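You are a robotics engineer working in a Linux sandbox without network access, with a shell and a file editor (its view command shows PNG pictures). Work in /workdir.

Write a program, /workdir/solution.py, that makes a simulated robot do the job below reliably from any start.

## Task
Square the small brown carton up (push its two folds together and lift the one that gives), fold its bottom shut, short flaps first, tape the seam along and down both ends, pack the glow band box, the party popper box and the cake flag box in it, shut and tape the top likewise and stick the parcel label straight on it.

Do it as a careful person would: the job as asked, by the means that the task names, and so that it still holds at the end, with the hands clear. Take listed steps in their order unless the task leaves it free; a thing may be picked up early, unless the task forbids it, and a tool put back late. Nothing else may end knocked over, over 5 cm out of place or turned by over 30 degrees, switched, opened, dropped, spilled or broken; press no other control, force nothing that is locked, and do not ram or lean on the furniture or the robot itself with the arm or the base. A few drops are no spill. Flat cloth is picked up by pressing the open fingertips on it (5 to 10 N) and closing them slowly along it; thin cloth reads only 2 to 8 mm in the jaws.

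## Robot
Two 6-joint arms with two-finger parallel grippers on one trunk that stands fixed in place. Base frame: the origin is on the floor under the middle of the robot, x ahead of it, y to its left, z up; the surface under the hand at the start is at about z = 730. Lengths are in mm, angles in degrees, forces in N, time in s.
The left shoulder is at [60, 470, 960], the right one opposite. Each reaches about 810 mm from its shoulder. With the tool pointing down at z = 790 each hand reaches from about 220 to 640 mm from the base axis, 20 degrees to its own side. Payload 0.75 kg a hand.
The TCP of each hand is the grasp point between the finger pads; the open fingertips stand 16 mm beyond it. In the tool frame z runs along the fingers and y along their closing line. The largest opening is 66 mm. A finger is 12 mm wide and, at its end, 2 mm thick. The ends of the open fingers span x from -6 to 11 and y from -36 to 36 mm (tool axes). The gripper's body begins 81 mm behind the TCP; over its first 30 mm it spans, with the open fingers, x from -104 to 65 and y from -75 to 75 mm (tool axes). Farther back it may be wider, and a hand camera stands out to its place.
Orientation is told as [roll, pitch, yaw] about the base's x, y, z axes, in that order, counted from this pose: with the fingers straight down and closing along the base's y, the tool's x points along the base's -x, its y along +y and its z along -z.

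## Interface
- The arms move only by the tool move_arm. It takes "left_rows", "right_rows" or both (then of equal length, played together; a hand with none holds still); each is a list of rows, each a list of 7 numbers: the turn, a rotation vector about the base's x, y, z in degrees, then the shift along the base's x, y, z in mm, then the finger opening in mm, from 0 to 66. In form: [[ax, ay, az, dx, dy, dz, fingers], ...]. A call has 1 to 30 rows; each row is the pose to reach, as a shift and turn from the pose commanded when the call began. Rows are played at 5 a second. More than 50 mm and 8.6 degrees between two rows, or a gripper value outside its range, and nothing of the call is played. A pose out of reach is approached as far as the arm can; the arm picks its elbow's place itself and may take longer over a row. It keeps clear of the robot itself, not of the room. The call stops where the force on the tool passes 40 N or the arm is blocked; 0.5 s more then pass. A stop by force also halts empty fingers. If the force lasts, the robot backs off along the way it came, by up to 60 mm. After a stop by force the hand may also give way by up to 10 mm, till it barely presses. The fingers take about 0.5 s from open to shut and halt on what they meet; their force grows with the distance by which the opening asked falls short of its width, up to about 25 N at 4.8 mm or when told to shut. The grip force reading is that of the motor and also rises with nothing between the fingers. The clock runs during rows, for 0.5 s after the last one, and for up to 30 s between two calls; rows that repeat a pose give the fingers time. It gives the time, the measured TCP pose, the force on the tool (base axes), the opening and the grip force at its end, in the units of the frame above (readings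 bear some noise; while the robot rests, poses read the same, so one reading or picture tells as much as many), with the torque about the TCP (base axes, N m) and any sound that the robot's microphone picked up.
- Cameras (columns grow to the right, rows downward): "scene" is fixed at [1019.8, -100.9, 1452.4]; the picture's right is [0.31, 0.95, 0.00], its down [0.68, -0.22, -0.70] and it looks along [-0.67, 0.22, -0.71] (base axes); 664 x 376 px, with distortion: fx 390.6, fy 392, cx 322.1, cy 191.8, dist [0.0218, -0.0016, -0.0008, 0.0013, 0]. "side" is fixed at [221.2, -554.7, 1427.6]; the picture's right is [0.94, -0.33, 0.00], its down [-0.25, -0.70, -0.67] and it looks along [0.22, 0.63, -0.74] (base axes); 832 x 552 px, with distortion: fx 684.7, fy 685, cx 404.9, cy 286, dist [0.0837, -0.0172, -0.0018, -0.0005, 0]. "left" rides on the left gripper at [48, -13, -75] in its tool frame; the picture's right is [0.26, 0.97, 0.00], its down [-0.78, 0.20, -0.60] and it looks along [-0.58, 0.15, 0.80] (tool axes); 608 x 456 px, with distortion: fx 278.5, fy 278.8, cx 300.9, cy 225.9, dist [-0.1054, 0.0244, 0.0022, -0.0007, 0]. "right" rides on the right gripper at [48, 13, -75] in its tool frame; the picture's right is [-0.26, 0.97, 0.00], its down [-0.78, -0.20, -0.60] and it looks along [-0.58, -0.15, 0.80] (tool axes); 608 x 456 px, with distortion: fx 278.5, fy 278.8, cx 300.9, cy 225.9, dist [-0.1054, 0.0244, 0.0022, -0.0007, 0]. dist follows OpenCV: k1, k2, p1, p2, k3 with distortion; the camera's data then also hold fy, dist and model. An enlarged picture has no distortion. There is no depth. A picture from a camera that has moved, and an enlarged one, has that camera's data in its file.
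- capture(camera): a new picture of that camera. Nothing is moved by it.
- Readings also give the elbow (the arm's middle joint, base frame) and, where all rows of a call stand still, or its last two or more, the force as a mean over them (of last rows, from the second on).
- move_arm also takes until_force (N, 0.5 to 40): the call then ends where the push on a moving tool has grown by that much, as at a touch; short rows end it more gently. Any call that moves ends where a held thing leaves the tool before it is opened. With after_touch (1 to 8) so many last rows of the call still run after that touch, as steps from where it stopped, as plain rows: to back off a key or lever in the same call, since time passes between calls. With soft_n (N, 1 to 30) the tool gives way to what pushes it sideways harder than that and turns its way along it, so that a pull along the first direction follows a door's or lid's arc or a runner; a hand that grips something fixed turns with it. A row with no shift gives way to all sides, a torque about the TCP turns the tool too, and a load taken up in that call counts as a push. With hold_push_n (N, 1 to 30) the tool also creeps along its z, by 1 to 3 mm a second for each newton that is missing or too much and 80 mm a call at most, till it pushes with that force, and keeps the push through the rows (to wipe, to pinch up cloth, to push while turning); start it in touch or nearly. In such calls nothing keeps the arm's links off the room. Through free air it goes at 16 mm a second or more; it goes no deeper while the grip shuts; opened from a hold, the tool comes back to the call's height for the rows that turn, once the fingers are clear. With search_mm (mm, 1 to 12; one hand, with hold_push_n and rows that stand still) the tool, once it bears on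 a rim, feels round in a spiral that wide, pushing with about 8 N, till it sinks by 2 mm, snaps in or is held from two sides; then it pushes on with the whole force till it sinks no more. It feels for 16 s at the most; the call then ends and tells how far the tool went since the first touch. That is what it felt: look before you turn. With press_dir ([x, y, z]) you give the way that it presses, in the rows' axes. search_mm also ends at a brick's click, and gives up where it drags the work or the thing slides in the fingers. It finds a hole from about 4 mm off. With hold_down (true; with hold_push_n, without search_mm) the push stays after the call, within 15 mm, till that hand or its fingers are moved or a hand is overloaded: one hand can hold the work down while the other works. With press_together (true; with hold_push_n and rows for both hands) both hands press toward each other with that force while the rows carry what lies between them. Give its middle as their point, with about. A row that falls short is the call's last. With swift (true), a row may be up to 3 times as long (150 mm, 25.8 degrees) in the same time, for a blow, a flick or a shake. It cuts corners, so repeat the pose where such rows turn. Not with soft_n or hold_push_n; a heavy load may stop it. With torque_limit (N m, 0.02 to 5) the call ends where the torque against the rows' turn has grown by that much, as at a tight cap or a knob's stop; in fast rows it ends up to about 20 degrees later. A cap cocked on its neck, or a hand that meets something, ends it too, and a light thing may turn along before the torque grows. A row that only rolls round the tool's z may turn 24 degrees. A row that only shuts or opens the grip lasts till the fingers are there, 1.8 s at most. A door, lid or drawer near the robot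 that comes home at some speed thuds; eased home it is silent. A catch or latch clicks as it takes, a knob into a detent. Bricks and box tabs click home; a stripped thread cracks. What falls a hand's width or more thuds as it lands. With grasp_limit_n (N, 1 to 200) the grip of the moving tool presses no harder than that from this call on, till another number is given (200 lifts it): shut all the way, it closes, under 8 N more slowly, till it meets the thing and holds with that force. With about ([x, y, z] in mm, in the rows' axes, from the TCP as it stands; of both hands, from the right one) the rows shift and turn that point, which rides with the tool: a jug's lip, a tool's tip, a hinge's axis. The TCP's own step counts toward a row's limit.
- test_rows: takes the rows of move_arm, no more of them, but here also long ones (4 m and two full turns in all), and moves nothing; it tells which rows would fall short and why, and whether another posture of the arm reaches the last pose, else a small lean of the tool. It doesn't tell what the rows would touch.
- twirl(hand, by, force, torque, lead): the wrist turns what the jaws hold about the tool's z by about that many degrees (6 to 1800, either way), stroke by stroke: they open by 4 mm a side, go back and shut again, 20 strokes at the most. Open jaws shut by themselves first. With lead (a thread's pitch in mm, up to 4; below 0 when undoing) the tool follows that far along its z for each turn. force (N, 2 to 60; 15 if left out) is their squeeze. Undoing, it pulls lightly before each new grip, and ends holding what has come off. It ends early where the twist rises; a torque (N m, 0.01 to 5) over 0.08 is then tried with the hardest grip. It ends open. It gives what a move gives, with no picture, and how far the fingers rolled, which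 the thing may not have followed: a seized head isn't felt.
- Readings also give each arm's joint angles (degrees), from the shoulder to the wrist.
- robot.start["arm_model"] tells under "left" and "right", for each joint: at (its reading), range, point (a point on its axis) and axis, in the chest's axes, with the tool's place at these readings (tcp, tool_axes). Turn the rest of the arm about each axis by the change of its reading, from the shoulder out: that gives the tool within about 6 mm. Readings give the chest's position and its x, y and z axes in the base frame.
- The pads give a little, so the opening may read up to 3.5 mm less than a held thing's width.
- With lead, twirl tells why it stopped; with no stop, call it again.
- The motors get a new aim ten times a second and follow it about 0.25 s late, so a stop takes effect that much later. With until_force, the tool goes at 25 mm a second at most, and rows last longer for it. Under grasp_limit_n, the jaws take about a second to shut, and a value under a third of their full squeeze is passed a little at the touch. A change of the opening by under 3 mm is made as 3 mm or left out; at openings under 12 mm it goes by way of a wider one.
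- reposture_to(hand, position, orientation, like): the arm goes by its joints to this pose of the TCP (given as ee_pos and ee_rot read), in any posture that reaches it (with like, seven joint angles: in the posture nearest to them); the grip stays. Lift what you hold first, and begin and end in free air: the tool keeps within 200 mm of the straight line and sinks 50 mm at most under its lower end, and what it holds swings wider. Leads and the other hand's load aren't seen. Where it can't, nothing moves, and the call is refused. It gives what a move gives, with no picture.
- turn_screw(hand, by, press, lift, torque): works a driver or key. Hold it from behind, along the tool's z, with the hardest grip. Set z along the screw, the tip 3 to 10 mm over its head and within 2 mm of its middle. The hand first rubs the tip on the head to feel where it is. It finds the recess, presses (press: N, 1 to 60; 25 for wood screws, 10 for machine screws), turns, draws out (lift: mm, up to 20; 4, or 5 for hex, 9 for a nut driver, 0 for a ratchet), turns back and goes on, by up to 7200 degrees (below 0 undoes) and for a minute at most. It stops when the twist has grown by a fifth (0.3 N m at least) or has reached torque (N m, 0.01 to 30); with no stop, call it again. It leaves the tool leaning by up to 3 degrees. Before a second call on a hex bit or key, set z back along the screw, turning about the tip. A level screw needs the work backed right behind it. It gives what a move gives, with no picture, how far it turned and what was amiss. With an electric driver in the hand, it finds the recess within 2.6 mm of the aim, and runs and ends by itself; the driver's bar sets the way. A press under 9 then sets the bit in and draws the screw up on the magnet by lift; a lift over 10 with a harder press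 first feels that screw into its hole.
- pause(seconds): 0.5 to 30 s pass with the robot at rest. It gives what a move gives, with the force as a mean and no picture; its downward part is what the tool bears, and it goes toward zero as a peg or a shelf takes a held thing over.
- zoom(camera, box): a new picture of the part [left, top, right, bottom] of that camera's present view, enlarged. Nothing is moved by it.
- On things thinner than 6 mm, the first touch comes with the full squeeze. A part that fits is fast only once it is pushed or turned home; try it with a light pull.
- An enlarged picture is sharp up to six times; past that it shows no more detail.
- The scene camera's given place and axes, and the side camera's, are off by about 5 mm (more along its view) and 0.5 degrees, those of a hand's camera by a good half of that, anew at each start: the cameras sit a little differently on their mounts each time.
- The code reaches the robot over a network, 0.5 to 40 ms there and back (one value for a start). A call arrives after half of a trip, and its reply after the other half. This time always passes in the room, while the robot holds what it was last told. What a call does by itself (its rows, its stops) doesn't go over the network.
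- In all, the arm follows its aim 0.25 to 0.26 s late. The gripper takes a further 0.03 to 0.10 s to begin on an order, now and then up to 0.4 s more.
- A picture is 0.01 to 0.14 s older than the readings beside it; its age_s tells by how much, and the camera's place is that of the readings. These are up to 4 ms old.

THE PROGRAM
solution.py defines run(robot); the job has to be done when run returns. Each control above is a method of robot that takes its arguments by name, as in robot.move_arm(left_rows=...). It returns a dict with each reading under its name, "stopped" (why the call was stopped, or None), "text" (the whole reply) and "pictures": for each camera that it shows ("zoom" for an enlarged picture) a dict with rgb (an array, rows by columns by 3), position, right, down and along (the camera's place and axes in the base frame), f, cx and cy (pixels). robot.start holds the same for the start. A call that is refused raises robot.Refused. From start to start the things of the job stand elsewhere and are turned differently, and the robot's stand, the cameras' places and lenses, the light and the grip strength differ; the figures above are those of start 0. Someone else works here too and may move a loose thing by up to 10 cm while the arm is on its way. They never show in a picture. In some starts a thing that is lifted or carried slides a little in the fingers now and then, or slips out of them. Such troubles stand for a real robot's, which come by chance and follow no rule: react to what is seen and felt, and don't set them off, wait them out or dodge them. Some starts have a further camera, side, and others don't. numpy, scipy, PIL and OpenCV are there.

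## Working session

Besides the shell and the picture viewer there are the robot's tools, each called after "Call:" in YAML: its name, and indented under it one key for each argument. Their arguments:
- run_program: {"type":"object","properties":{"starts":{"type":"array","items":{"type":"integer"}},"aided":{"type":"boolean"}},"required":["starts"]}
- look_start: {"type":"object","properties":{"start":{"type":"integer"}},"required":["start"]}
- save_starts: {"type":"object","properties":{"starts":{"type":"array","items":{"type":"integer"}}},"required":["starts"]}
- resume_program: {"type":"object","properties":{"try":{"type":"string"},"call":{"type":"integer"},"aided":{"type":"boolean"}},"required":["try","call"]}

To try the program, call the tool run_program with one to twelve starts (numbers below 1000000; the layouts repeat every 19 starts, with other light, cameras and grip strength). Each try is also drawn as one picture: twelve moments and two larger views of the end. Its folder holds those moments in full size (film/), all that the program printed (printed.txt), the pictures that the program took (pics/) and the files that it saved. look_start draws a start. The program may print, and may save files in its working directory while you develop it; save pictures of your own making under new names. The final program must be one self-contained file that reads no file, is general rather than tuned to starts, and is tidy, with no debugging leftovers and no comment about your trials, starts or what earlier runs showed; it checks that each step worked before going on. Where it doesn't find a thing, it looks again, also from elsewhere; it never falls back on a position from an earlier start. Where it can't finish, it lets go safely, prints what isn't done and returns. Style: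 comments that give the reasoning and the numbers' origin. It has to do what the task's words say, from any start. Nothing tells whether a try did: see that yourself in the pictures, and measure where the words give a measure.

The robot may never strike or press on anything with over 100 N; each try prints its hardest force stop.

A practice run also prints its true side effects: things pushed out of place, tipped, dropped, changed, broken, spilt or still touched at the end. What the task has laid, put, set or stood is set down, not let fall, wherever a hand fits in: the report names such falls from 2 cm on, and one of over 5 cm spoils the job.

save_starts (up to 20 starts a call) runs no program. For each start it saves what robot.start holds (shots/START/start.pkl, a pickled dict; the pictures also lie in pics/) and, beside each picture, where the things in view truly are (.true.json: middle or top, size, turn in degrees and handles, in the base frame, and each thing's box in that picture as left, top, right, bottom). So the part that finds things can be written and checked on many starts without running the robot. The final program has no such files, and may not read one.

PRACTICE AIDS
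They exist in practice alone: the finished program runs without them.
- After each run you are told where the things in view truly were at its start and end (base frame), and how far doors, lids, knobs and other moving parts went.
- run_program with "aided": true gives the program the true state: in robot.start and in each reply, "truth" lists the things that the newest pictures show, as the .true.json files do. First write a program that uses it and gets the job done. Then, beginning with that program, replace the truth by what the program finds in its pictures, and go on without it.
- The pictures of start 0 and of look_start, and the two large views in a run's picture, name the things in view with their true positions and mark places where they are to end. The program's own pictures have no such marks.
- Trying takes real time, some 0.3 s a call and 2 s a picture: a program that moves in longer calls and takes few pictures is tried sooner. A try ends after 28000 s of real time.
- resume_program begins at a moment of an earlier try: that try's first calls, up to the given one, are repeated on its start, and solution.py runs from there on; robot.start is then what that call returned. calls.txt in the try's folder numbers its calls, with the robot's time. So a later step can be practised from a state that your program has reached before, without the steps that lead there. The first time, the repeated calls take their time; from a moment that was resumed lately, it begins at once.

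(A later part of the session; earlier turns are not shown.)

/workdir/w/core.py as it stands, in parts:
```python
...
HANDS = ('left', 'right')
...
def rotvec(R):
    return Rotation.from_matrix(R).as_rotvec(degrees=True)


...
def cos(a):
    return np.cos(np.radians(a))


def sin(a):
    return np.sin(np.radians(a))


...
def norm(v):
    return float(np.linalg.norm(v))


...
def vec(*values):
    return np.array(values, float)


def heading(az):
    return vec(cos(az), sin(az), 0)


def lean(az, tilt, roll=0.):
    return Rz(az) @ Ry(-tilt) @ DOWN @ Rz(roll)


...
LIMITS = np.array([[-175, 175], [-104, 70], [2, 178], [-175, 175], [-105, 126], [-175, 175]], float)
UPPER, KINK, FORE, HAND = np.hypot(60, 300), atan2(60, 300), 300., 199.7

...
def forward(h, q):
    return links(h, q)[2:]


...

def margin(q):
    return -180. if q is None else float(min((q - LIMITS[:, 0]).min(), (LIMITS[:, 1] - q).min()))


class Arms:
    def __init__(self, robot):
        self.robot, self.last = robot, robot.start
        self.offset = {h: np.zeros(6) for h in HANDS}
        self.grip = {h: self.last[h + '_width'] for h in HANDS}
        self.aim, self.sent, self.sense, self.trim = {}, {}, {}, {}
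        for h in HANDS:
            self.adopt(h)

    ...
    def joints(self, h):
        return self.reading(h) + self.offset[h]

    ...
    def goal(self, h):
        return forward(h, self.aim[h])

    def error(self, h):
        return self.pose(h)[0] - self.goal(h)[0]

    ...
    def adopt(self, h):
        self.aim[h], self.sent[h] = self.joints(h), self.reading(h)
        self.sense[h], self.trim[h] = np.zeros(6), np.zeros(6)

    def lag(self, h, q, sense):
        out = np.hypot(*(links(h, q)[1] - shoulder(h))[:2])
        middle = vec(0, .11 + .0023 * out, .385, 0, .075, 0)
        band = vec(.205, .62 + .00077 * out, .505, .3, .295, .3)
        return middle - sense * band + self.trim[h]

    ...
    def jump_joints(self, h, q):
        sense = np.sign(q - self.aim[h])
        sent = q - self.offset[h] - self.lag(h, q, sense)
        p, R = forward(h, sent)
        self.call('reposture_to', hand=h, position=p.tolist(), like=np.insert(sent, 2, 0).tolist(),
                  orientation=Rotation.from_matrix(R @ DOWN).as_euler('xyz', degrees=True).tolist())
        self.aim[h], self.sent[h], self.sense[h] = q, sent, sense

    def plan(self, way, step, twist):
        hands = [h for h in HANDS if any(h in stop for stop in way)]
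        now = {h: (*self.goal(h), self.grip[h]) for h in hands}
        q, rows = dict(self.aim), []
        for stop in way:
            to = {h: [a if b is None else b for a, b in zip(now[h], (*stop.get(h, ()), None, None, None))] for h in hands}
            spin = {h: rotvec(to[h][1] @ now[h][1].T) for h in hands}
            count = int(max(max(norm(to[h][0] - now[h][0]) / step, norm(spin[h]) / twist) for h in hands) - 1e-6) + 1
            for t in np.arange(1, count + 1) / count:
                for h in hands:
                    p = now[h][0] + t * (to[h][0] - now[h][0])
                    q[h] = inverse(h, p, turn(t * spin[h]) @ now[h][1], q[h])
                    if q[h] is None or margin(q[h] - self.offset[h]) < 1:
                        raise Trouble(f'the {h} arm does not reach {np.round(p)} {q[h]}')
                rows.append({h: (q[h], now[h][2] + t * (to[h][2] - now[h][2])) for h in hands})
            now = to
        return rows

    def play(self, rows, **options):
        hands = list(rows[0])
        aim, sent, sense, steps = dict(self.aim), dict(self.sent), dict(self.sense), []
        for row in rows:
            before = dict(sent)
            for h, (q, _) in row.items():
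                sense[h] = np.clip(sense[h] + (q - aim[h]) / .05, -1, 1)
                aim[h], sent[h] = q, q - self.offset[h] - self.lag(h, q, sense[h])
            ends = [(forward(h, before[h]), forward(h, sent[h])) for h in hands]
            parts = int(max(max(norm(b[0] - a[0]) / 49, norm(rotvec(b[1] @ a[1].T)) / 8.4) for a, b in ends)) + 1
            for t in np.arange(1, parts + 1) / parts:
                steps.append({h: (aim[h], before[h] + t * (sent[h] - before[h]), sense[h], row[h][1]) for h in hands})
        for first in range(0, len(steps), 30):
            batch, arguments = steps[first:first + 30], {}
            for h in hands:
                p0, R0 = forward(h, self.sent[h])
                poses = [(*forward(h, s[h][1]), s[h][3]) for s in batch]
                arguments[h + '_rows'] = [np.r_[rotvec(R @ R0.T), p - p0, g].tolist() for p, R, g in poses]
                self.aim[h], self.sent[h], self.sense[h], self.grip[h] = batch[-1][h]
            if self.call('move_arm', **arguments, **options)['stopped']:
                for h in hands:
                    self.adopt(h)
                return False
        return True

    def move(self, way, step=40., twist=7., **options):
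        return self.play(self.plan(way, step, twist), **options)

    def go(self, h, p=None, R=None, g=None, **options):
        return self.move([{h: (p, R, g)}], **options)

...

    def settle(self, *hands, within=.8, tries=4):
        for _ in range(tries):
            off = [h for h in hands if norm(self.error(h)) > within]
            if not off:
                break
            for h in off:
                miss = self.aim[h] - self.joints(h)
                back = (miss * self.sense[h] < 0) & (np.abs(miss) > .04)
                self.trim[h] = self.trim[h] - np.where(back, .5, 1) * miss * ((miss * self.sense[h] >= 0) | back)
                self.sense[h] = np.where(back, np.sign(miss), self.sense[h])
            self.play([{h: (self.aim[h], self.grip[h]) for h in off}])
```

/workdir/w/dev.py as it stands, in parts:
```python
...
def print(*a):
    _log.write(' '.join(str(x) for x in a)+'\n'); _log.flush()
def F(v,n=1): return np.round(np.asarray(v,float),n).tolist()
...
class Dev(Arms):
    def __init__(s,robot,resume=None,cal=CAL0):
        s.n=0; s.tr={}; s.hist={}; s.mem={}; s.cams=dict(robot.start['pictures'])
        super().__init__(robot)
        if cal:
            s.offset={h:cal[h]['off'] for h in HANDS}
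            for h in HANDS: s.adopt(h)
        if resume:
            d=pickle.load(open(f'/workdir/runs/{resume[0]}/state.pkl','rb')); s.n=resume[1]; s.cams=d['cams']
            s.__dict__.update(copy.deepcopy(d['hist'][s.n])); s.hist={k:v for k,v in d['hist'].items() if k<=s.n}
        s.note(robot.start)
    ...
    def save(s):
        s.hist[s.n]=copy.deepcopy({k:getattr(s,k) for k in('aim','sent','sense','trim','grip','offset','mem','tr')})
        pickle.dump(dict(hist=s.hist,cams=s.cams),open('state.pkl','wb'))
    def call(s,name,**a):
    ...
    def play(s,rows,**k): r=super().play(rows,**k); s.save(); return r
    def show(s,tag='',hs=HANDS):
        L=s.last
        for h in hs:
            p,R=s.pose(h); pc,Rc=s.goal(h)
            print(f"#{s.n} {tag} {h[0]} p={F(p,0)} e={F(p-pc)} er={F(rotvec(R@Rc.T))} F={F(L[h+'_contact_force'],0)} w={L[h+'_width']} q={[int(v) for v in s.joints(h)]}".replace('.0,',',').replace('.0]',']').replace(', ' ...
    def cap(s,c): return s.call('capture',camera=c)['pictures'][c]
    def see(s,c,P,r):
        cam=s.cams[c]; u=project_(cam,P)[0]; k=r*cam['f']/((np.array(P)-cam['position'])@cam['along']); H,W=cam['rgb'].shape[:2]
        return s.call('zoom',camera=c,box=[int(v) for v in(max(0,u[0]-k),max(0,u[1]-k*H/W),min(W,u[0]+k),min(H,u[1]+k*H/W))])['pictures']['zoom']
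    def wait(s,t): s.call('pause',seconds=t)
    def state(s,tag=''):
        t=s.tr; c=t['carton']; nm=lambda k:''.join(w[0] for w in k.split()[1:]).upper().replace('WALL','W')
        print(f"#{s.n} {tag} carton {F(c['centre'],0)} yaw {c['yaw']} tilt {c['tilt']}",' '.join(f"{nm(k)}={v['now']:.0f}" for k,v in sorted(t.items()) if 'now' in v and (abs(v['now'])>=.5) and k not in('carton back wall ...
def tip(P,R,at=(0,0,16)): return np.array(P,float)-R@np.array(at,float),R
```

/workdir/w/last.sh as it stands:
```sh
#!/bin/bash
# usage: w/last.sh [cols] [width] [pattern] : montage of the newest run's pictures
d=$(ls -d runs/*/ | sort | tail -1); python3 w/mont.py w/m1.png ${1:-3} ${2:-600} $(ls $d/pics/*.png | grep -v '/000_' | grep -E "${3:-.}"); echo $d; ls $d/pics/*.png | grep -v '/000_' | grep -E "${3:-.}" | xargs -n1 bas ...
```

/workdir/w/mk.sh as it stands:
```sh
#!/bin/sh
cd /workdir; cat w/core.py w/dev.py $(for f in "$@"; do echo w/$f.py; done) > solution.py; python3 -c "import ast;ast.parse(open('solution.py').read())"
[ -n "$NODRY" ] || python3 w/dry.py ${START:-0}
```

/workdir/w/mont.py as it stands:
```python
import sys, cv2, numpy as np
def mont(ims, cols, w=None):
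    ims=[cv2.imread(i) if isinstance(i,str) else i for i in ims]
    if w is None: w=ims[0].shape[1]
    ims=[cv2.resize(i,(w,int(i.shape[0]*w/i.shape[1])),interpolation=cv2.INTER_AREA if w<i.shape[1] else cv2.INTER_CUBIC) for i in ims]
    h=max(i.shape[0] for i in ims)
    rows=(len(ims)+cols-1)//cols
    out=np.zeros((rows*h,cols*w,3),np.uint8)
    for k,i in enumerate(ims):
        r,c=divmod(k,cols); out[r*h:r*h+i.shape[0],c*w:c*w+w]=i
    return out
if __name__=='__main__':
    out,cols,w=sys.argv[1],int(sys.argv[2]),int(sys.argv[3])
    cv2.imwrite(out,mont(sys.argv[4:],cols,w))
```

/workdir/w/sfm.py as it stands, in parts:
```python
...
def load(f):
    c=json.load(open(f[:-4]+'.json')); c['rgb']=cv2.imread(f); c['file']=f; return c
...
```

Call:
run_program:
  starts: [0]
  aided: true

```text
start 0: the program ran to its end; ended at 19 s after 21 calls; force stops 0; side effects: ship carton is still touched; ship carton right is still touched; ship carton left is still touched; ship carton back is still touched; picture: runs/019_start0/film.png
truly, at the start (base frame, mm): small brown carton middle [415.0, 80.0, 732.0], turned -111.0 degrees; glow band box middle [407.0, -246.0, 757.0], turned -5.0 degrees; small brown carton inside top [373.0, 96.0, 808.0], turned -111.0 degrees; party popper box middle [438.0, 362.0, 760.0], turned -93.0 degrees; cake flag box middle [353.0, 366.0, 755.0], turned -93.0 degrees; parcel label middle [553.0, 355.0, 814.0], turned -93.0 degrees; small brown carton back wall middle [361.0, -60.0, 741.0], turned to 178.0 degrees (shut 90.0, open 0.0); small brown carton right wall middle [348.0, -93.0, 734.0], turned to 2.0 degrees (shut 90.0, open 0.0); small brown carton back bottom flap middle [278.0, -28.0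, 741.0], turned to 0.0 degrees (shut 90.0, open 0.0); small brown carton back top flap middle [444.0, -92.0, 741.0], turned to 0.0 degrees (shut 90.0, open 0.0); small brown carton right bottom flap middle [269.0, -62.0, 734.0], turned to -0.0 degrees (shut 90.0, open 0.0); small brown carton right top flap middle [427.0, -124.0, 734.0], turned to -0.0 degrees (shut 90.0, open 0.0); order board middle [478.0, 360.0, 734.0], turned -93.0 degrees; label feeder middle [579.0, 354.0, 776.0], turned -93.0 degrees; yellow birthday t-shirt middle [400.0, 619.0, 758.0], its own corners (two of the hem, then the upper outer ends) [[337.0, 637.0, 732.0], [366.0, 550.0, 732.0], [396.0, 523.0, 731.0], [356.0, 701.0, 731.0]], the middle of its top edge [500.0, 598.0, 732.0], 20% lying open; small brown carton front bottom flap middle [332.0, 112.0, 732.0], turned to 0.0 degrees (shut 90.0, open 0.0)
truly, at the end (base frame, mm): small brown carton middle [398.0, 101.0, 742.0], turned -92.0 degrees; glow band box middle [407.0, -246.0, 757.0], turned -5.0 degrees; small brown carton inside top [354.0, 110.0, 819.0], turned -92.0 degrees; party popper box middle [438.0, 362.0, 760.0], turned -93.0 degrees; cake flag box middle [353.0, 366.0, 755.0], turned -93.0 degrees; parcel label middle [553.0, 355.0, 814.0], turned -93.0 degrees; small brown carton left wall middle [399.0, 137.0, 746.0], turned to 2.0 degrees (shut 90.0, open 0.0); small brown carton right wall middle [392.0, -83.0, 762.0], turned to 2.0 degrees (shut 90.0, open 0.0); small brown carton left bottom flap middle [314.0, 140.0, 746.0], turned to 0.0 degrees (shut 90.0, open 0.0); small brown carton back wall middle [393.0, -47.0, 765.0], turned to 178.0 degrees (shut 90.0, open 0.0); small brown carton right bottom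 flap middle [307.0, -80.0, 762.0], turned to -0.0 degrees (shut 90.0, open 0.0); small brown carton left top flap middle [484.0, 134.0, 745.0], turned to 0.0 degrees (shut 90.0, open 0.0); small brown carton right top flap middle [477.0, -85.0, 762.0], turned to 0.0 degrees (shut 90.0, open 0.0); small brown carton back bottom flap middle [304.0, -44.0, 766.0], turned to 0.0 degrees (shut 90.0, open 0.0); small brown carton front bottom flap middle [309.0, 104.0, 743.0], turned to 0.0 degrees (shut 90.0, open 0.0); small brown carton front top flap middle [487.0, 98.0, 742.0], turned to 0.3 degrees (shut 90.0, open 0.0)
truly, parts that move: small brown carton back wall turns from 90 (shut) to 0 (open) degrees: 178 at the start, 178 to 178 on the way, 178 at the end; small brown carton right wall turns from 90 (shut) to 0 (open) degrees: 2 at the start, 2 to 2 on the way, 2 at the end; small brown carton back bottom flap turns from 90 (shut) to 0 (open) degrees: 0 at the start, 0 to 0 on the way, 0 at the end; small brown carton back top flap turns from 90 (shut) to 0 (open) degrees: 0 at the start, 0 to 0 on the way, 0 at the end; small brown carton right bottom flap turns from 90 (shut) to 0 (open) degrees: -0 at the start, -0 to -0 on the way, -0 at the end; small brown carton right top flap turns from 90 (shut) to 0 (open) degrees: -0 at the start, -0 to -0 on the way, 0 at the end; small brown carton front bottom flap turns from 90 (shut) to 0 (open) degrees: 0 at the start, 0 to 0 on the way, 0 at the end; small brown carton left wall turns from 90 (shut) to 0 (open) degrees: 2 at the start, 2 to 2 on the way, 2 at the end
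```

```bash
cd /workdir && cat runs/019_start0/log.txt | cut -c1-200 | sed -E 's/ er=[^ ]*//; s/ w=[^ ]*//'; w/last.sh 4 450 zoom
```

```text
#4 press l p=[436,135,755] e=[-0.3,-1.3,8.1] F=[-8,8,17] q=[41,45,79,0,54,-69]
#4 press r p=[348,-97,760] e=[1.5,0.2,8.9] F=[-9,-10,19] q=[52,40,89,0,50,-16]
#5 dragged l p=[395,163,755] e=[4.8,-2.4,8.3] F=[7,-5,4] q=[42,37,94,0,46,-47]
#5 dragged r p=[393,-84,760] e=[3,0.5,8.9] F=[-11,-13,12] q=[49,46,77,0,55,-40]
#7  carton [396.0, 104.0, 732.0] yaw -92.0 tilt 0 LW=2 RW=2
#11 touch carton [396.0, 104.0, 732.0] yaw -92.0 tilt 0 LW=2 RW=2
#11 touch l p=[404,226,749] e=[3.3,1.9,0.6] F=[-6,7,7] q=[26,32,111,35,31,-95]
#11 touch r p=[388,-166,749] e=[1.9,-1.3,0.5] F=[-8,-8,5] q=[37,34,105,23,31,-69]
#13 sq carton [397.0, 106.0, 732.0] yaw -92.0 tilt 0 LW=2 RW=2
#13 sq l p=[406,221,748] e=[5.9,13.4,0] F=[-14,24,15] q=[27,33,110,33,32,-92]
#13 sq r p=[390,-164,749] e=[2.8,-11.9,0.2] F=[-16,-24,16] q=[37,35,104,21,32,-67]
#15 7 carton [398.0, 106.0, 733.0] yaw -92.0 tilt 1 LW=2 RW=2
#15 7 l p=[406,221,749] e=[6.2,12.8,0.2] F=[-6,18,12] q=[27,33,110,33,32,-91]
#15 7 r p=[390,-164,754] e=[3,-12.7,-8.1] F=[1,-12,-8] q=[37,34,104,20,33,-66]
#17 9 carton [398.0, 105.0, 734.0] yaw -92.0 tilt 1 LW=2 RW=2
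#17 9 l p=[406,220,749] e=[6.7,15.3,0.4] F=[-11,24,15] q=[27,33,110,33,32,-91]
#17 9 r p=[391,-164,757] e=[3.6,-16.6,-9.9] F=[-2,-17,-6] q=[37,34,103,19,34,-65]
#19 14 carton [398.0, 105.0, 738.0] yaw -92.0 tilt 3 LW=2 RW=2
#19 14 l p=[406,220,749] e=[6.7,13.8,0.3] F=[6,12,7] q=[27,33,110,33,32,-91]
#19 14 r p=[392,-164,769] e=[4.3,-17.3,-10.9] F=[-2,-18,-5] q=[37,32,103,18,36,-63]
#21 20 carton [398.0, 101.0, 742.0] yaw -92.0 tilt 5 LW=2 RW=2
#21 20 l p=[407,216,749] e=[7.1,13.6,0.4] F=[-8,20,9] q=[28,33,109,33,32,-91]
#21 20 r p=[390,-166,784] e=[3.1,-11.1,-7.5] F=[8,-2,-5] q=[37,30,104,18,37,-63]
runs/019_start0/
012_zoom.png 015_zoom.png 017_zoom.png 019_zoom.png 021_zoom.png 024_zoom.png 
```

```bash
cd /workdir && cat > w/an5.py <<'E'
exec(open('/workdir/w/core.py').read())
np.set_printoptions(linewidth=200,suppress=True,precision=3)
def jac(h,q):
    p,R=forward(h,q); J=[]
    for j in range(6):
        P,T=forward(h,q+np.eye(6)[j]*.01); J.append(np.r_[(P-p)/.01,rotvec(T@R.T)/.01])
    return np.array(J).T
for h,q,e,f in(('right',[49,30.5,104,0,46.5,-17.5],[-1.8,-13.7,-6.2,-2.2,.9,-.5],-16.5*heading(69)),('left',[35,44.5,82,-1.5,52,-74],[12.3,19.8,-.2,1.5,-.4,-.2],16.5*heading(69))):
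    J=jac(h,vec(*q)); dq=np.linalg.solve(J,e); tau=J[:3].T@f/1000*180/np.pi; print(h,'dq',dq,'tau',tau,'K',tau/dq)
E
python3 w/an5.py
```

```text
right dq [-0.685  0.341  1.031 -1.058  0.879  0.556] tau [-2.338  2.821  6.356 -0.818  3.096  0.   ] K [3.413 8.267 6.168 0.773 3.522 0.   ]
left dq [-2.111  0.119 -0.184 -1.761  0.571 -1.277] tau [-8.013  0.823  1.509 -2.509  0.848  0.   ] K [ 3.795  6.898 -8.213  1.425  1.486 -0.   ]
```

```bash
cd /workdir && python3 - <<'E'
s=open('w/core.py').read()
i=s.index("    def settle(self")
s=s[:i]+'''    def settle(self, *hands, within=.7, tries=3):
        for _ in range(tries):
            off = [h for h in hands if norm(self.error(h)) > within]
            if not off:
                break
            back, there = {}, {}
            for h in off:
                miss = self.aim[h] - self.joints(h)
                side = np.where(self.sense[h] < 0, -1., 1.)
                again = (miss * side < -.03) | (np.abs(self.sense[h]) < 1)
                self.trim[h] = self.trim[h] - np.clip(miss, -.6, .6)
                back[h] = (self.aim[h] - .4 * side * again, self.grip[h], self.push[h])
                there[h] = (self.aim[h], self.grip[h], self.push[h])
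            self.play([back, back, there])
'''
s=s.replace('''def margin(q):''','''def give(h, q, force):
    if not np.any(force):
        return np.zeros(6)
    p = forward(h, q)[0]
    levers = np.array([forward(h, q + step)[0] - p for step in np.eye(6) * .01]) / np.radians(.01) / 1000
    return levers @ force / STIFFNESS


def margin(q):''')
s=s.replace("UPPER, KINK,","STIFFNESS = np.array([3.6, 7., 5.5, 1.3, 2., 1.])\nUPPER, KINK,",1)
s=s.replace("self.aim, self.sent, self.sense, self.trim = {}, {}, {}, {}","self.aim, self.push, self.sent, self.sense, self.trim = {}, {}, {}, {}, {}")
s=s.replace("self.sense[h], self.trim[h] = np.zeros(6), np.zeros(6)","self.sense[h], self.trim[h], self.push[h] = np.zeros(6), np.zeros(6), np.zeros(3)")
s=s.replace("now = {h: (*self.goal(h), self.grip[h]) for h in hands}","now = {h: (*self.goal(h), self.grip[h], self.push[h]) for h in hands}")
s=s.replace("(*stop.get(h, ()), None, None, None)","(*stop.get(h, ()), *[None] * 4)")
s=s.replace("count = int(max(max(norm(to[h][0] - now[h][0]) / step, norm(spin[h]) / twist) for h in hands) - 1e-6) + 1",
"count = int(max(max(norm(to[h][0] - now[h][0]) / step, norm(spin[h]) / twist, norm(to[h][3] - now[h][3]) / 4) for h in hands) - 1e-6) + 1")
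s=s.replace("rows.append({h: (q[h], now[h][2] + t * (to[h][2] - now[h][2])) for h in hands})","rows.append({h: (q[h], *(now[h][k] + t * (to[h][k] - now[h][k]) for k in (2, 3))) for h in hands})")
s=s.replace('''        aim, sent, sense, steps = dict(self.aim), dict(self.sent), dict(self.sense), []
''','''        sent, sense, steps = dict(self.sent), dict(self.sense), []
        wish = {h: self.aim[h] + give(h, self.aim[h], self.push[h]) for h in hands}
''')
s=s.replace('''            for h, (q, _) in row.items():
                sense[h] = np.clip(sense[h] + (q - aim[h]) / .05, -1, 1)
                aim[h], sent[h] = q, q - self.offset[h] - self.lag(h, q, sense[h])
''','''            for h, (q, _, push) in row.items():
                q = q + give(h, q, push)
                sense[h] = np.clip(sense[h] + (q - wish[h]) / .05, -1, 1)
                wish[h], sent[h] = q, q - self.offset[h] - self.lag(h, q, sense[h])
''')
s=s.replace("steps.append({h: (aim[h], before[h] + t * (sent[h] - before[h]), sense[h], row[h][1]) for h in hands})","steps.append({h: (before[h] + t * (sent[h] - before[h]), sense[h], *row[h]) for h in hands})")
s=s.replace("poses = [(*forward(h, s[h][1]), s[h][3]) for s in batch]","poses = [(*forward(h, s[h][0]), s[h][3]) for s in batch]")
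s=s.replace("self.aim[h], self.sent[h], self.sense[h], self.grip[h] = batch[-1][h]","self.sent[h], self.sense[h], self.aim[h], self.grip[h], self.push[h] = batch[-1][h]")
s=s.replace('''    def go(self, h, p=None, R=None, g=None, **options):
        return self.move([{h: (p, R, g)}], **options)''','''    def go(self, h, p=None, R=None, g=None, push=None, **options):
        return self.move([{h: (p, R, g, push)}], **options)''')
s=s.replace("        sense = np.sign(q - self.aim[h])\n","        sense, self.trim[h] = np.sign(q - self.aim[h]), np.zeros(6)\n")
open('w/core.py','w').write(s)
s=open('w/dev.py').read()
s=s.replace("('aim','sent',","('aim','push','sent',")
s=s.replace("pickle.dump(dict(hist=s.hist,cams=s.cams)","s.reads[s.n]={h:(s.joints(h),s.last[h+'_contact_force']) for h in HANDS}; pickle.dump(dict(hist=s.hist,cams=s.cams,reads=s.reads)").replace("s.hist={}; s.mem","s.hist={}; s.reads={}; s.mem")
s=s.replace("""er={F(rotvec(R@Rc.T))} F""","""er={norm(rotvec(R@Rc.T)):.1f} F""").replace(""" q={[int(v) for v in s.joints(h)]}""",""" q345={[int(v) for v in s.joints(h)[3:]]}""")
open('w/dev.py','w').write(s)
E
cat > w/e12.py <<'E'
O=np.zeros(3)
def run(robot):
    b=Dev(robot,resume=('019_start0',7)); T=(-5,0,16)
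    for ll,lr,zl,zr in((20,28,0,8.7),(20,28,0,7.2),(20,28,0,10.2),(26,28,0,8.7),(20,20,0,8.7)):
        b.cap('scene'); t=b.tr['carton']; az=t['yaw']+180; u=heading(az); B=vec(*t['centre'][:2],730)+110*u; C=B-370*u
        Rl,Rr=lean(az+180,ll),lean(az,lr); dz={h:0 for h in HANDS}
        def at(gap,zl,zr,f=0): return {'left':(*tip(B+gap*u+(zl+dz['left'])*Z,Rl,T),50,-f*u),'right':(*tip(C-gap*u+(zr+dz['right'])*Z,Rr,T),50,f*u)}
        hl,hr=12*sin(ll),12*sin(lr)
        b.move([at(12,30,30)]); b.move([at(12,hl-3,hr-3)],step=8)
        dz={h:b.error(h)[2]-3 for h in HANDS}; print('TRIAL',ll,lr,zl,zr,'dz',F(list(dz.values())))
        b.move([at(16,hl+zl+4,zr+4),at(7,hl+zl+.3,zr)],step=5); b.settle(*HANDS); b.show('ready')
        b.move([at(-2,hl+zl+.3,zr,3)],step=3); b.show('touch')
        for f in(6,10,14,18,22):
            b.move([at(-2,hl+zl+.3,zr+9,f)],step=3); b.cap('scene'); a=b.tr['carton right wall']['now']
            if a>2.5 or f==22: b.state(f'f={f}'); b.show(); break
        b.move([at(-2,hl+zl+.3,zr+2,4),at(12,hl+zl+3,zr+2,0)],step=4)
E
python3 - <<'E'
import pickle,numpy as np
d=pickle.load(open('/workdir/runs/019_start0/state.pkl','rb'))
for v in d['hist'].values(): v['push']={h:np.zeros(3) for h in('left','right')}
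pickle.dump(d,open('/workdir/runs/019_start0/state.pkl','wb'))
E
w/mk.sh e12 | tail -3
```

```text
  call 85 right: |q4| 14 margin 45 [ 45.  25. 125.  35.  14. -57.]
  call 87 right: |q4| 12 margin 43 [ 44.  25. 127.  43.  12. -66.]
dry ok 80
```

Call:
resume_program:
  try: "019_start0"
  call: 7
  aided: true

```text
start 0: the program ran to its end; ended at 78 s after 79 calls; force stops 0; side effects: none; picture: runs/020_start0/film.png
truly, at the start (base frame, mm): small brown carton middle [415.0, 80.0, 732.0], turned -111.0 degrees; glow band box middle [407.0, -246.0, 757.0], turned -5.0 degrees; small brown carton inside top [373.0, 96.0, 808.0], turned -111.0 degrees; party popper box middle [438.0, 362.0, 760.0], turned -93.0 degrees; cake flag box middle [353.0, 366.0, 755.0], turned -93.0 degrees; parcel label middle [553.0, 355.0, 814.0], turned -93.0 degrees; small brown carton back wall middle [361.0, -60.0, 741.0], turned to 178.0 degrees (shut 90.0, open 0.0); small brown carton right wall middle [348.0, -93.0, 734.0], turned to 2.0 degrees (shut 90.0, open 0.0); small brown carton back bottom flap middle [278.0, -28.0, 741.0], turned to 0.0 degrees (shut 90.0, open 0.0); small brown carton back top flap middle [444.0, -92.0, 741.0], turned to 0.0 degrees (shut 90.0, open 0.0); small brown carton right bottom flap middle [269.0, -62.0, 734.0], turned to -0.0 degrees (shut 90.0, open 0.0); small brown carton right top flap middle [427.0, -124.0, 734.0], turned to -0.0 degrees (shut 90.0, open 0.0); order board middle [478.0, 360.0, 734.0], turned -93.0 degrees; label feeder middle [579.0, 354.0, 776.0], turned -93.0 degrees; yellow birthday t-shirt middle [400.0, 619.0, 758.0], its own corners (two of the hem, then the upper outer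 ends) [[337.0, 637.0, 732.0], [366.0, 550.0, 732.0], [396.0, 523.0, 731.0], [356.0, 701.0, 731.0]], the middle of its top edge [500.0, 598.0, 732.0], 20% lying open; small brown carton front bottom flap middle [332.0, 112.0, 732.0], turned to 0.0 degrees (shut 90.0, open 0.0)
truly, at the end (base frame, mm): small brown carton middle [392.0, 95.0, 732.0], turned -89.0 degrees; glow band box middle [407.0, -246.0, 757.0], turned -5.0 degrees; small brown carton inside top [348.0, 94.0, 808.0], turned -89.0 degrees; party popper box middle [438.0, 362.0, 760.0], turned -93.0 degrees; cake flag box middle [353.0, 366.0, 755.0], turned -93.0 degrees; parcel label middle [553.0, 355.0, 814.0], turned -93.0 degrees; small brown carton left wall middle [391.0, 130.0, 738.0], turned to 2.0 degrees (shut 90.0, open 0.0); small brown carton right wall middle [397.0, -91.0, 734.0], turned to 2.0 degrees (shut 90.0, open 0.0); small brown carton left bottom flap middle [307.0, 128.0, 738.0], turned to 0.0 degrees (shut 90.0, open 0.0); small brown carton right bottom flap middle [312.0, -92.0, 734.0], turned to 0.0 degrees (shut 90.0, open 0.0); small brown carton right top flap middle [481.0, -88.0, 734.0], turned to 0.0 degrees (shut 90.0, open 0.0); small brown carton back wall middle [396.0, -55.0, 741.0], turned to 178.0 degrees (shut 90.0, open 0.0); small brown carton left top flap middle [476.0, 132.0, 738.0], turned to 0.0 degrees (shut 90.0, open 0.0); small brown carton front bottom flap middle [303.0, 92.0, 732.0], turned to 0.0 degrees (shut 90.0, open 0.0); small brown carton back bottom flap middle [307.0, -57.0, 741.0], turned to 0.0 degrees (shut 90.0, open 0.0); small brown carton back top flap middle [485.0, -53.0, 741.0], turned to 0.0 degrees (shut 90.0, open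 0.0)
truly, parts that move: small brown carton back wall turns from 90 (shut) to 0 (open) degrees: 178 at the start, 174.3 to 178 on the way, 178 at the end; small brown carton right wall turns from 90 (shut) to 0 (open) degrees: 2 at the start, 2 to 5.7 on the way, 2 at the end; small brown carton back bottom flap turns from 90 (shut) to 0 (open) degrees: 0 at the start, 0 to 0 on the way, 0 at the end; small brown carton back top flap turns from 90 (shut) to 0 (open) degrees: 0 at the start, 0 to 0 on the way, 0 at the end; small brown carton right bottom flap turns from 90 (shut) to 0 (open) degrees: -0 at the start, -0 to -0 on the way, 0 at the end; small brown carton right top flap turns from 90 (shut) to 0 (open) degrees: -0 at the start, -0 to -0 on the way, 0 at the end; small brown carton front bottom flap turns from 90 (shut) to 0 (open) degrees: 0 at the start, 0 to 0 on the way, 0 at the end; small brown carton left wall turns from 90 (shut) to 0 (open) degrees: 2 at the start, 2 to 5.7 on the way, 2 at the end
```

```bash
cd /workdir && cat runs/020_start0/log.txt | cut -c1-200 | sed -E 's/ w=.*//; s/ p=[^ ]*//'
```

```text
TRIAL 20 28 0 8.7 dz [1.4, 2.2]
#14 ready l e=[-1.7,0.5,0.5] er=0.3 F=[-6,3,3]
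#14 ready r e=[1.6,-0.4,0.9] er=0.4 F=[-7,-5,4]
#15 touch l e=[-1.2,-0,0.5] er=0.2 F=[-7,6,3]
#15 touch r e=[2.2,-0.8,-0.4] er=0.4 F=[-4,-7,4]
#21 f=14 carton [396.0, 106.0, 733.0] yaw -92.0 tilt 1 LW=6 RW=6
#21  l e=[0.4,-0.4,1.4] er=0.3 F=[0,13,-6]
#21  r e=[2.1,0.6,0.1] er=0.3 F=[3,-11,-5]
TRIAL 20 28 0 7.2 dz [1.4, 2.2]
#29 ready l e=[2.2,0.9,-0.2] er=0.2 F=[-4,3,4]
#29 ready r e=[0.7,-1.8,-0.8] er=0.3 F=[-6,-4,3]
#30 touch l e=[-0.3,-0.4,-0.2] er=0.3 F=[-5,7,4]
#30 touch r e=[0.9,-0.9,0.2] er=0.4 F=[-9,-7,3]
#34 f=10 carton [396.0, 109.0, 734.0] yaw -90.0 tilt 0 LW=3 RW=3
#34  l e=[2.1,-1.7,1.3] er=0.3 F=[1,9,-4]
#34  r e=[-0,-1.1,-3.1] er=0.6 F=[-1,-10,-6]
TRIAL 20 28 0 10.2 dz [1.0, 1.9]
#42 ready l e=[0.4,-1.6,0.1] er=0.5 F=[-7,3,5]
#42 ready r e=[-0.8,1.4,1.6] er=0.3 F=[-6,-5,4]
#43 touch l e=[1.7,0.3,0.2] er=0.4 F=[-6,8,6]
#43 touch r e=[0.3,-0.3,0.3] er=0.4 F=[-7,-8,4]
#53 f=22 carton [396.0, 100.0, 732.0] yaw -91.0 tilt 0 LW=2 RW=2
#53  l e=[-2.4,-20.3,5.7] er=1.6 F=[-1,1,-5]
#53  r e=[-8.4,20.2,6.9] er=1.9 F=[0,-1,-6]
TRIAL 26 28 0 8.7 dz [1.6, 3.1]
#61 ready l e=[-0.2,0.6,-0.1] er=0.3 F=[-6,4,4]
#61 ready r e=[-0.1,0.2,0.1] er=0.2 F=[-4,-3,3]
#62 touch l e=[-1.3,0.4,-0.4] er=0.3 F=[-6,5,3]
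#62 touch r e=[0.6,-0.2,0.1] er=0.3 F=[-8,-6,4]
#72 f=22 carton [393.0, 91.0, 732.0] yaw -89.0 tilt 0 LW=2 RW=2
#72  l e=[-5.6,-18.1,6] er=1.9 F=[1,-0,-4]
#72  r e=[-6.8,17.7,6.2] er=1.9 F=[-3,-2,-5]
TRIAL 20 20 0 8.7 dz [1.1, 1.7]
#80 ready l e=[0.1,0.1,-0] er=0.6 F=[-9,7,8]
#80 ready r e=[-1,0.2,-0.9] er=0.3 F=[-7,-4,4]
#81 touch l e=[-1,-0,-0.3] er=0.1 F=[-7,8,5]
#81 touch r e=[-0.9,-0.3,-1.2] er=0.2 F=[-8,-8,3]
#85 f=10 carton [394.0, 93.0, 732.0] yaw -89.0 tilt 0 LW=4 RW=4
#85  l e=[0.2,-0.7,0.4] er=0.2 F=[-3,14,-4]
#85  r e=[1.4,-0.2,-2.4] er=0.3 F=[4,-9,-5]
```

```bash
cd /workdir
cat > w/e13.py <<'E'
def run(robot):
    b=Dev(robot,resume=('019_start0',7)); T=(-5,0,16); ll,lr,zr=20,22,7.3
    t=b.tr['carton']; az=t['yaw']+180; u=heading(az); B0=vec(*t['centre'][:2],730)+110*u; dz={h:0 for h in HANDS}
    def st(t): b.see('scene',vec(400,0,800),300); b.state(t); b.show(t)
    def at(a,gap,f=0,zl=0,zr=zr,back=0):
        B=B0+np.interp(a,[15,75],[0,-100])*u; l=np.interp(a,[45,100],[ll,60]); w=-cos(a)*u+sin(a)*Z
        C=B-220*u+150*w+(zr-5.2)*Z; d=min(a,45)
        return {'left':(*tip(B+(gap+3.5*sin(a))*u+(12*sin(l)+zl+dz['left'])*Z,lean(az+180,l),T),50,-f*cos(d)*u),'right':(*tip(C-(gap+back)*u+dz['right']*Z,lean(az,lr),T),50,f*(cos(d)*u-sin(d)*Z))}
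    b.move([at(2,12,0,26,30)]); b.move([at(2,12,0,-3,12*sin(lr)-3)],step=8)
    dz={h:b.error(h)[2]-3 for h in HANDS}; print('dz',F(list(dz.values())))
    b.move([at(2,16,0,4,zr+4),at(2,7,0,.3)],step=5); b.settle(*HANDS)
    b.move([at(2,-2,3,.3)],step=3); b.show('touch')
    b.move([at(2,-2,14,.3),at(6,-2,16,.3)],step=3); st(6)
    b.move([at(a,-2,f,.3) for a,f in((10,14),(15,12),(20,10))],step=5); st(20)
    if b.tr['carton right wall']['now']<10: return
    b.move([at(a,-2,8,1) for a in(25,30,35,40,45)],step=8); st(45)
    b.move([at(a,-2,7,1) for a in(50,55,60,65,70)],step=8); st(70)
    b.move([at(a,-2,6,1) for a in(75,80,85,90)],step=8); st(90)
    for a in(80,70,60): b.move([{'right':(at(90,-2,0,1)['right'][0]+150*(-cos(a)*u+(sin(a)-1)*Z),None,None,0*u)}],step=8); b.wait(2); st(f'back{a}')
E
w/mk.sh e13 | tail -3
```

```text
  call 12 right: |q4| 11 margin 43 [ 45.  25. 126.  46.  12. -68.]
  call 14 right: |q4| 13 margin 45 [ 45.  19. 126.  31.  17. -53.]
dry ok 8
```

Call:
resume_program:
  try: "019_start0"
  call: 7
  aided: true

```text
start 0: the program ran to its end; ended at 22 s after 11 calls; force stops 0; side effects: ship carton is still touched; ship carton right is still touched; ship carton back is still touched; ship carton left is still touched; picture: runs/021_start0/film.png
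truly, at the start (base frame, mm): small brown carton middle [415.0, 80.0, 732.0], turned -111.0 degrees; glow band box middle [407.0, -246.0, 757.0], turned -5.0 degrees; small brown carton inside top [373.0, 96.0, 808.0], turned -111.0 degrees; party popper box middle [438.0, 362.0, 760.0], turned -93.0 degrees; cake flag box middle [353.0, 366.0, 755.0], turned -93.0 degrees; parcel label middle [553.0, 355.0, 814.0], turned -93.0 degrees; small brown carton back wall middle [361.0, -60.0, 741.0], turned to 178.0 degrees (shut 90.0, open 0.0); small brown carton right wall middle [348.0, -93.0, 734.0], turned to 2.0 degrees (shut 90.0, open 0.0); small brown carton back bottom flap middle [278.0, -28.0, 741.0], turned to 0.0 degrees (shut 90.0, open 0.0); small brown carton back top flap middle [444.0, -92.0, 741.0], turned to 0.0 degrees (shut 90.0, open 0.0); small brown carton right bottom flap middle [269.0, -62.0, 734.0], turned to -0.0 degrees (shut 90.0, open 0.0); small brown carton right top flap middle [427.0, -124.0, 734.0], turned to -0.0 degrees (shut 90.0, open 0.0); order board middle [478.0, 360.0, 734.0], turned -93.0 degrees; label feeder middle [579.0, 354.0, 776.0], turned -93.0 degrees; yellow birthday t-shirt middle [400.0, 619.0, 758.0], its own corners (two of the hem, then the upper outer ends) [[337.0, 637.0, 732.0], [366.0, 550.0, 732.0], [396.0, 523.0, 731.0], [356.0, 701.0, 731.0]], the middle of its top edge [500.0, 598.0, 732.0], 20% lying open; small brown carton front bottom flap middle [332.0, 112.0, 732.0], turned to 0.0 degrees (shut 90.0, open 0.0)
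truly, at the end (base frame, mm): small brown carton middle [398.0, 102.0, 741.0], turned -92.0 degrees; glow band box middle [407.0, -246.0, 757.0], turned -5.0 degrees; small brown carton inside top [354.0, 109.0, 818.0], turned -92.0 degrees; party popper box middle [438.0, 362.0, 760.0], turned -93.0 degrees; cake flag box middle [353.0, 366.0, 755.0], turned -93.0 degrees; parcel label middle [553.0, 355.0, 814.0], turned -93.0 degrees; small brown carton left wall middle [399.0, 138.0, 749.0], turned to 5.3 degrees (shut 90.0, open 0.0); small brown carton right wall middle [392.0, -82.0, 762.0], turned to 5.3 degrees (shut 90.0, open 0.0); small brown carton left bottom flap middle [314.0, 141.0, 750.0], turned to 0.0 degrees (shut 90.0, open 0.0); small brown carton right bottom flap middle [307.0, -79.0, 763.0], turned to -0.0 degrees (shut 90.0, open 0.0); small brown carton back wall middle [393.0, -46.0, 770.0], turned to 174.7 degrees (shut 90.0, open 0.0); small brown carton left top flap middle [484.0, 136.0, 748.0], turned to 0.0 degrees (shut 90.0, open 0.0); small brown carton right top flap middle [477.0, -84.0, 761.0], turned to 0.0 degrees (shut 90.0, open 0.0); small brown carton front bottom flap middle [309.0, 105.0, 742.0], turned to 0.0 degrees (shut 90.0, open 0.0); small brown carton back bottom flap middle [305.0, -43.0, 771.0], turned to 0.0 degrees (shut 90.0, open 0.0); small brown carton front top flap middle [486.0, 99.0, 740.0], turned to 0.3 degrees (shut 90.0, open 0.0)
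truly, parts that move: small brown carton back wall turns from 90 (shut) to 0 (open) degrees: 178 at the start, 174.7 to 178 on the way, 174.7 at the end; small brown carton right wall turns from 90 (shut) to 0 (open) degrees: 2 at the start, 2 to 5.3 on the way, 5.3 at the end; small brown carton back bottom flap turns from 90 (shut) to 0 (open) degrees: 0 at the start, 0 to 0 on the way, 0 at the end; small brown carton back top flap turns from 90 (shut) to 0 (open) degrees: 0 at the start, 0 to 0 on the way, 0 at the end; small brown carton right bottom flap turns from 90 (shut) to 0 (open) degrees: -0 at the start, -0 to -0 on the way, -0 at the end; small brown carton right top flap turns from 90 (shut) to 0 (open) degrees: -0 at the start, -0 to -0 on the way, 0 at the end; small brown carton front bottom flap turns from 90 (shut) to 0 (open) degrees: 0 at the start, 0 to 0 on the way, 0 at the end; small brown carton left wall turns from 90 (shut) to 0 (open) degrees: 2 at the start, 2 to 5.3 on the way, 5.3 at the end
```

```bash
cd /workdir && cat runs/021_start0/log.txt | cut -c1-200 | sed -E 's/ w=.*//; s/ p=[^ ]*//'; w/last.sh 4 450 zoom
```

```text
dz [1.4, 1.9]
#14 touch l e=[-2.3,0.5,-0.3] er=0.1 F=[-6,5,4]
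#14 touch r e=[-1.3,-0.1,-1] er=0.5 F=[-8,-7,3]
#16 6 carton [396.0, 106.0, 733.0] yaw -91.0 tilt 0 LW=3 RW=3
#16 6 l e=[-2.3,-1.7,1.2] er=0.6 F=[-4,14,-5]
#16 6 r e=[-1.3,-1.8,-6.8] er=0.9 F=[0,-13,-7]
#18 20 carton [398.0, 102.0, 741.0] yaw -92.0 tilt 4 LW=5 RW=5
#18 20 l e=[-0.4,2.3,-0.3] er=0.3 F=[-7,14,4]
#18 20 r e=[-1.6,-2.7,-6.6] er=1.1 F=[7,-1,-7]
runs/021_start0/
021_zoom.png 023_zoom.png 
```

View /workdir/w/m1.png

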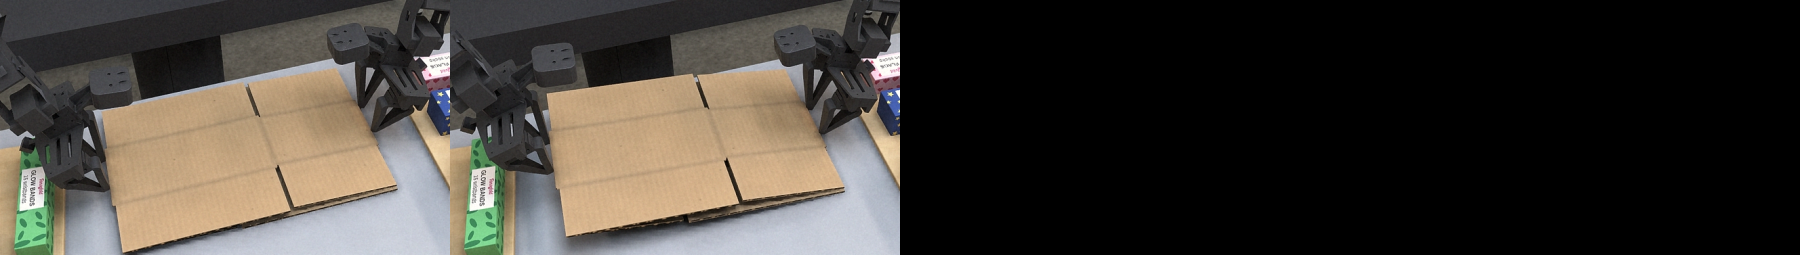

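```bash
cd /workdir && sed -i 's/at(2,-2,14,.3),at(6,-2,16,.3)/at(2,-2,16,.3),at(7,-2,20,.3)/; s/((10,14),(15,12),(20,10))/((10,20),(15,20),(20,19))/; s/at(a,-2,8,1) for a in(25,30,35,40,45)/at(a,-2,f,1) for a,f in((25,18),(30,17),(35,15),(40,13),(45,12))/; s/at(a,-2,7,1)/at(a,-2,10,1)/; s/at(a,-2,6,1)/at(a,-2,8,1)/' w/e13.py && w/mk.sh e13 | tail -1
```

```text
dry ok 8
```

Call:
resume_program:
  try: "019_start0"
  call: 7
  aided: true

```text
start 0: the program ran to its end; ended at 40 s after 26 calls; force stops 0; side effects: ship carton back is still touched; ship carton left is still touched; picture: runs/022_start0/film.png
truly, at the start (base frame, mm): small brown carton middle [415.0, 80.0, 732.0], turned -111.0 degrees; glow band box middle [407.0, -246.0, 757.0], turned -5.0 degrees; small brown carton inside top [373.0, 96.0, 808.0], turned -111.0 degrees; party popper box middle [438.0, 362.0, 760.0], turned -93.0 degrees; cake flag box middle [353.0, 366.0, 755.0], turned -93.0 degrees; parcel label middle [553.0, 355.0, 814.0], turned -93.0 degrees; small brown carton back wall middle [361.0, -60.0, 741.0], turned to 178.0 degrees (shut 90.0, open 0.0); small brown carton right wall middle [348.0, -93.0, 734.0], turned to 2.0 degrees (shut 90.0, open 0.0); small brown carton back bottom flap middle [278.0, -28.0, 741.0], turned to 0.0 degrees (shut 90.0, open 0.0); small brown carton back top flap middle [444.0, -92.0, 741.0], turned to 0.0 degrees (shut 90.0, open 0.0); small brown carton right bottom flap middle [269.0, -62.0, 734.0], turned to -0.0 degrees (shut 90.0, open 0.0); small brown carton right top flap middle [427.0, -124.0, 734.0], turned to -0.0 degrees (shut 90.0, open 0.0); order board middle [478.0, 360.0, 734.0],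 turned -93.0 degrees; label feeder middle [579.0, 354.0, 776.0], turned -93.0 degrees; yellow birthday t-shirt middle [400.0, 619.0, 758.0], its own corners (two of the hem, then the upper outer ends) [[337.0, 637.0, 732.0], [366.0, 550.0, 732.0], [396.0, 523.0, 731.0], [356.0, 701.0, 731.0]], the middle of its top edge [500.0, 598.0, 732.0], 20% lying open; small brown carton front bottom flap middle [332.0, 112.0, 732.0], turned to 0.0 degrees (shut 90.0, open 0.0)
truly, at the end (base frame, mm): small brown carton middle [392.0, 10.0, 735.0], turned -92.0 degrees; glow band box middle [407.0, -246.0, 757.0], turned -5.0 degrees; small brown carton inside top [347.0, 10.0, 811.0], turned -92.0 degrees; party popper box middle [438.0, 362.0, 760.0], turned -93.0 degrees; cake flag box middle [353.0, 366.0, 755.0], turned -93.0 degrees; parcel label middle [553.0, 355.0, 814.0], turned -93.0 degrees; small brown carton left wall middle [394.0, 82.0, 804.0], turned to 59.4 degrees (shut 90.0, open 0.0); small brown carton right wall middle [388.0, -141.0, 796.0], turned to 59.4 degrees (shut 90.0, open 0.0); small brown carton left bottom flap middle [309.0, 84.0, 804.0], turned to 0.0 degrees (shut 90.0, open 0.0); small brown carton left top flap middle [479.0, 80.0, 804.0], turned to 0.0 degrees (shut 90.0, open 0.0); small brown carton back wall middle [390.0, -69.0, 865.0], turned to 120.6 degrees (shut 90.0, open 0.0); small brown carton right bottom flap middle [303.0, -139.0, 796.0], turned to -0.0 degrees (shut 90.0, open 0.0); small brown carton right top flap middle [473.0, -143.0, 796.0], turned to -0.0 degrees (shut 90.0, open 0.0); small brown carton back bottom flap middle [301.0, -67.0, 865.0], turned to 0.0 degrees (shut 90.0, open 0.0); small brown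 carton back top flap middle [478.0, -72.0, 865.0], turned to 0.0 degrees (shut 90.0, open 0.0); small brown carton front bottom flap middle [303.0, 13.0, 735.0], turned to 0.0 degrees (shut 90.0, open 0.0)
truly, parts that move: small brown carton back wall turns from 90 (shut) to 0 (open) degrees: 178 at the start, 87.7 to 178 on the way, 120.6 at the end; small brown carton right wall turns from 90 (shut) to 0 (open) degrees: 2 at the start, 2 to 92.3 on the way, 59.4 at the end; small brown carton back bottom flap turns from 90 (shut) to 0 (open) degrees: 0 at the start, 0 to 0 on the way, 0 at the end; small brown carton back top flap turns from 90 (shut) to 0 (open) degrees: 0 at the start, 0 to 0 on the way, 0 at the end; small brown carton right bottom flap turns from 90 (shut) to 0 (open) degrees: -0 at the start, -0 to -0 on the way, -0 at the end; small brown carton right top flap turns from 90 (shut) to 0 (open) degrees: -0 at the start, -0 to -0 on the way, -0 at the end; small brown carton front bottom flap turns from 90 (shut) to 0 (open) degrees: 0 at the start, 0 to 0 on the way, 0 at the end; small brown carton left wall turns from 90 (shut) to 0 (open) degrees: 2 at the start, 2 to 92.3 on the way, 59.4 at the end
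```

```bash
cd /workdir && cat runs/022_start0/log.txt | cut -c1-200 | sed -E 's/ w=.*//; s/ p=[^ ]*//'; w/last.sh 4 450 zoom
```

```text
dz [1.4, 1.9]
#14 touch l e=[0.1,0.7,-0.5] er=0.5 F=[-7,6,5]
#14 touch r e=[-0.8,0.4,-0.3] er=0.5 F=[-8,-8,4]
#16 6 carton [397.0, 106.0, 733.0] yaw -92.0 tilt 0 LW=5 RW=5
#16 6 l e=[1,-1.4,1] er=0.4 F=[-1,17,-3]
#16 6 r e=[-0.2,-1.5,-5.9] er=1.2 F=[-1,-18,-7]
#18 20 carton [397.0, 101.0, 732.0] yaw -92.0 tilt 0 LW=17 RW=17
#18 20 l e=[1.5,1.7,-0.6] er=0.3 F=[-7,19,4]
#18 20 r e=[-1.7,0.2,-5.4] er=0.8 F=[8,-6,-4]
#20 45 carton [396.0, 60.0, 732.0] yaw -92.0 tilt 0 LW=42 RW=42
#20 45 l e=[1.6,2.4,-1.2] er=0.3 F=[-8,12,4]
#20 45 r e=[-0.7,-1.8,-3.1] er=1.0 F=[-3,-7,-3]
#22 70 carton [394.0, 20.0, 734.0] yaw -91.0 tilt 1 LW=69 RW=69
#22 70 l e=[0,3.4,-0.6] er=0.5 F=[0,5,6]
#22 70 r e=[-2,-0.6,0.5] er=0.2 F=[-1,-6,-2]
#24 90 carton [393.0, 10.0, 735.0] yaw -91.0 tilt 2 LW=92 RW=92
#24 90 l e=[-0.3,2.2,-0.1] er=0.3 F=[2,4,4]
#24 90 r e=[-2.1,3.2,3.4] er=0.2 F=[-8,-8,5]
#27 back80 carton [392.0, 10.0, 735.0] yaw -91.0 tilt 2 LW=80 RW=80
#27 back80 l e=[-0.8,1.9,-0.2] er=0.2 F=[1,2,6]
#27 back80 r e=[0.2,-1.2,2.2] er=0.3 F=[7,4,0]
#30 back70 carton [392.0, 10.0, 735.0] yaw -92.0 tilt 2 LW=70 RW=70
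#30 back70 l e=[-0.8,1.9,-0.2] er=0.1 F=[0,2,5]
#30 back70 r e=[-0.1,-2.4,0.6] er=0.5 F=[8,4,-1]
#33 back60 carton [392.0, 10.0, 735.0] yaw -92.0 tilt 2 LW=59 RW=59
#33 back60 l e=[-0.8,1.9,-0.2] er=0.1 F=[1,3,6]
#33 back60 r e=[0,-2.4,-0.2] er=0.4 F=[9,4,-2]
runs/022_start0/
021_zoom.png 023_zoom.png 025_zoom.png 028_zoom.png 030_zoom.png 034_zoom.png 037_zoom.png 041_zoom.png 
```

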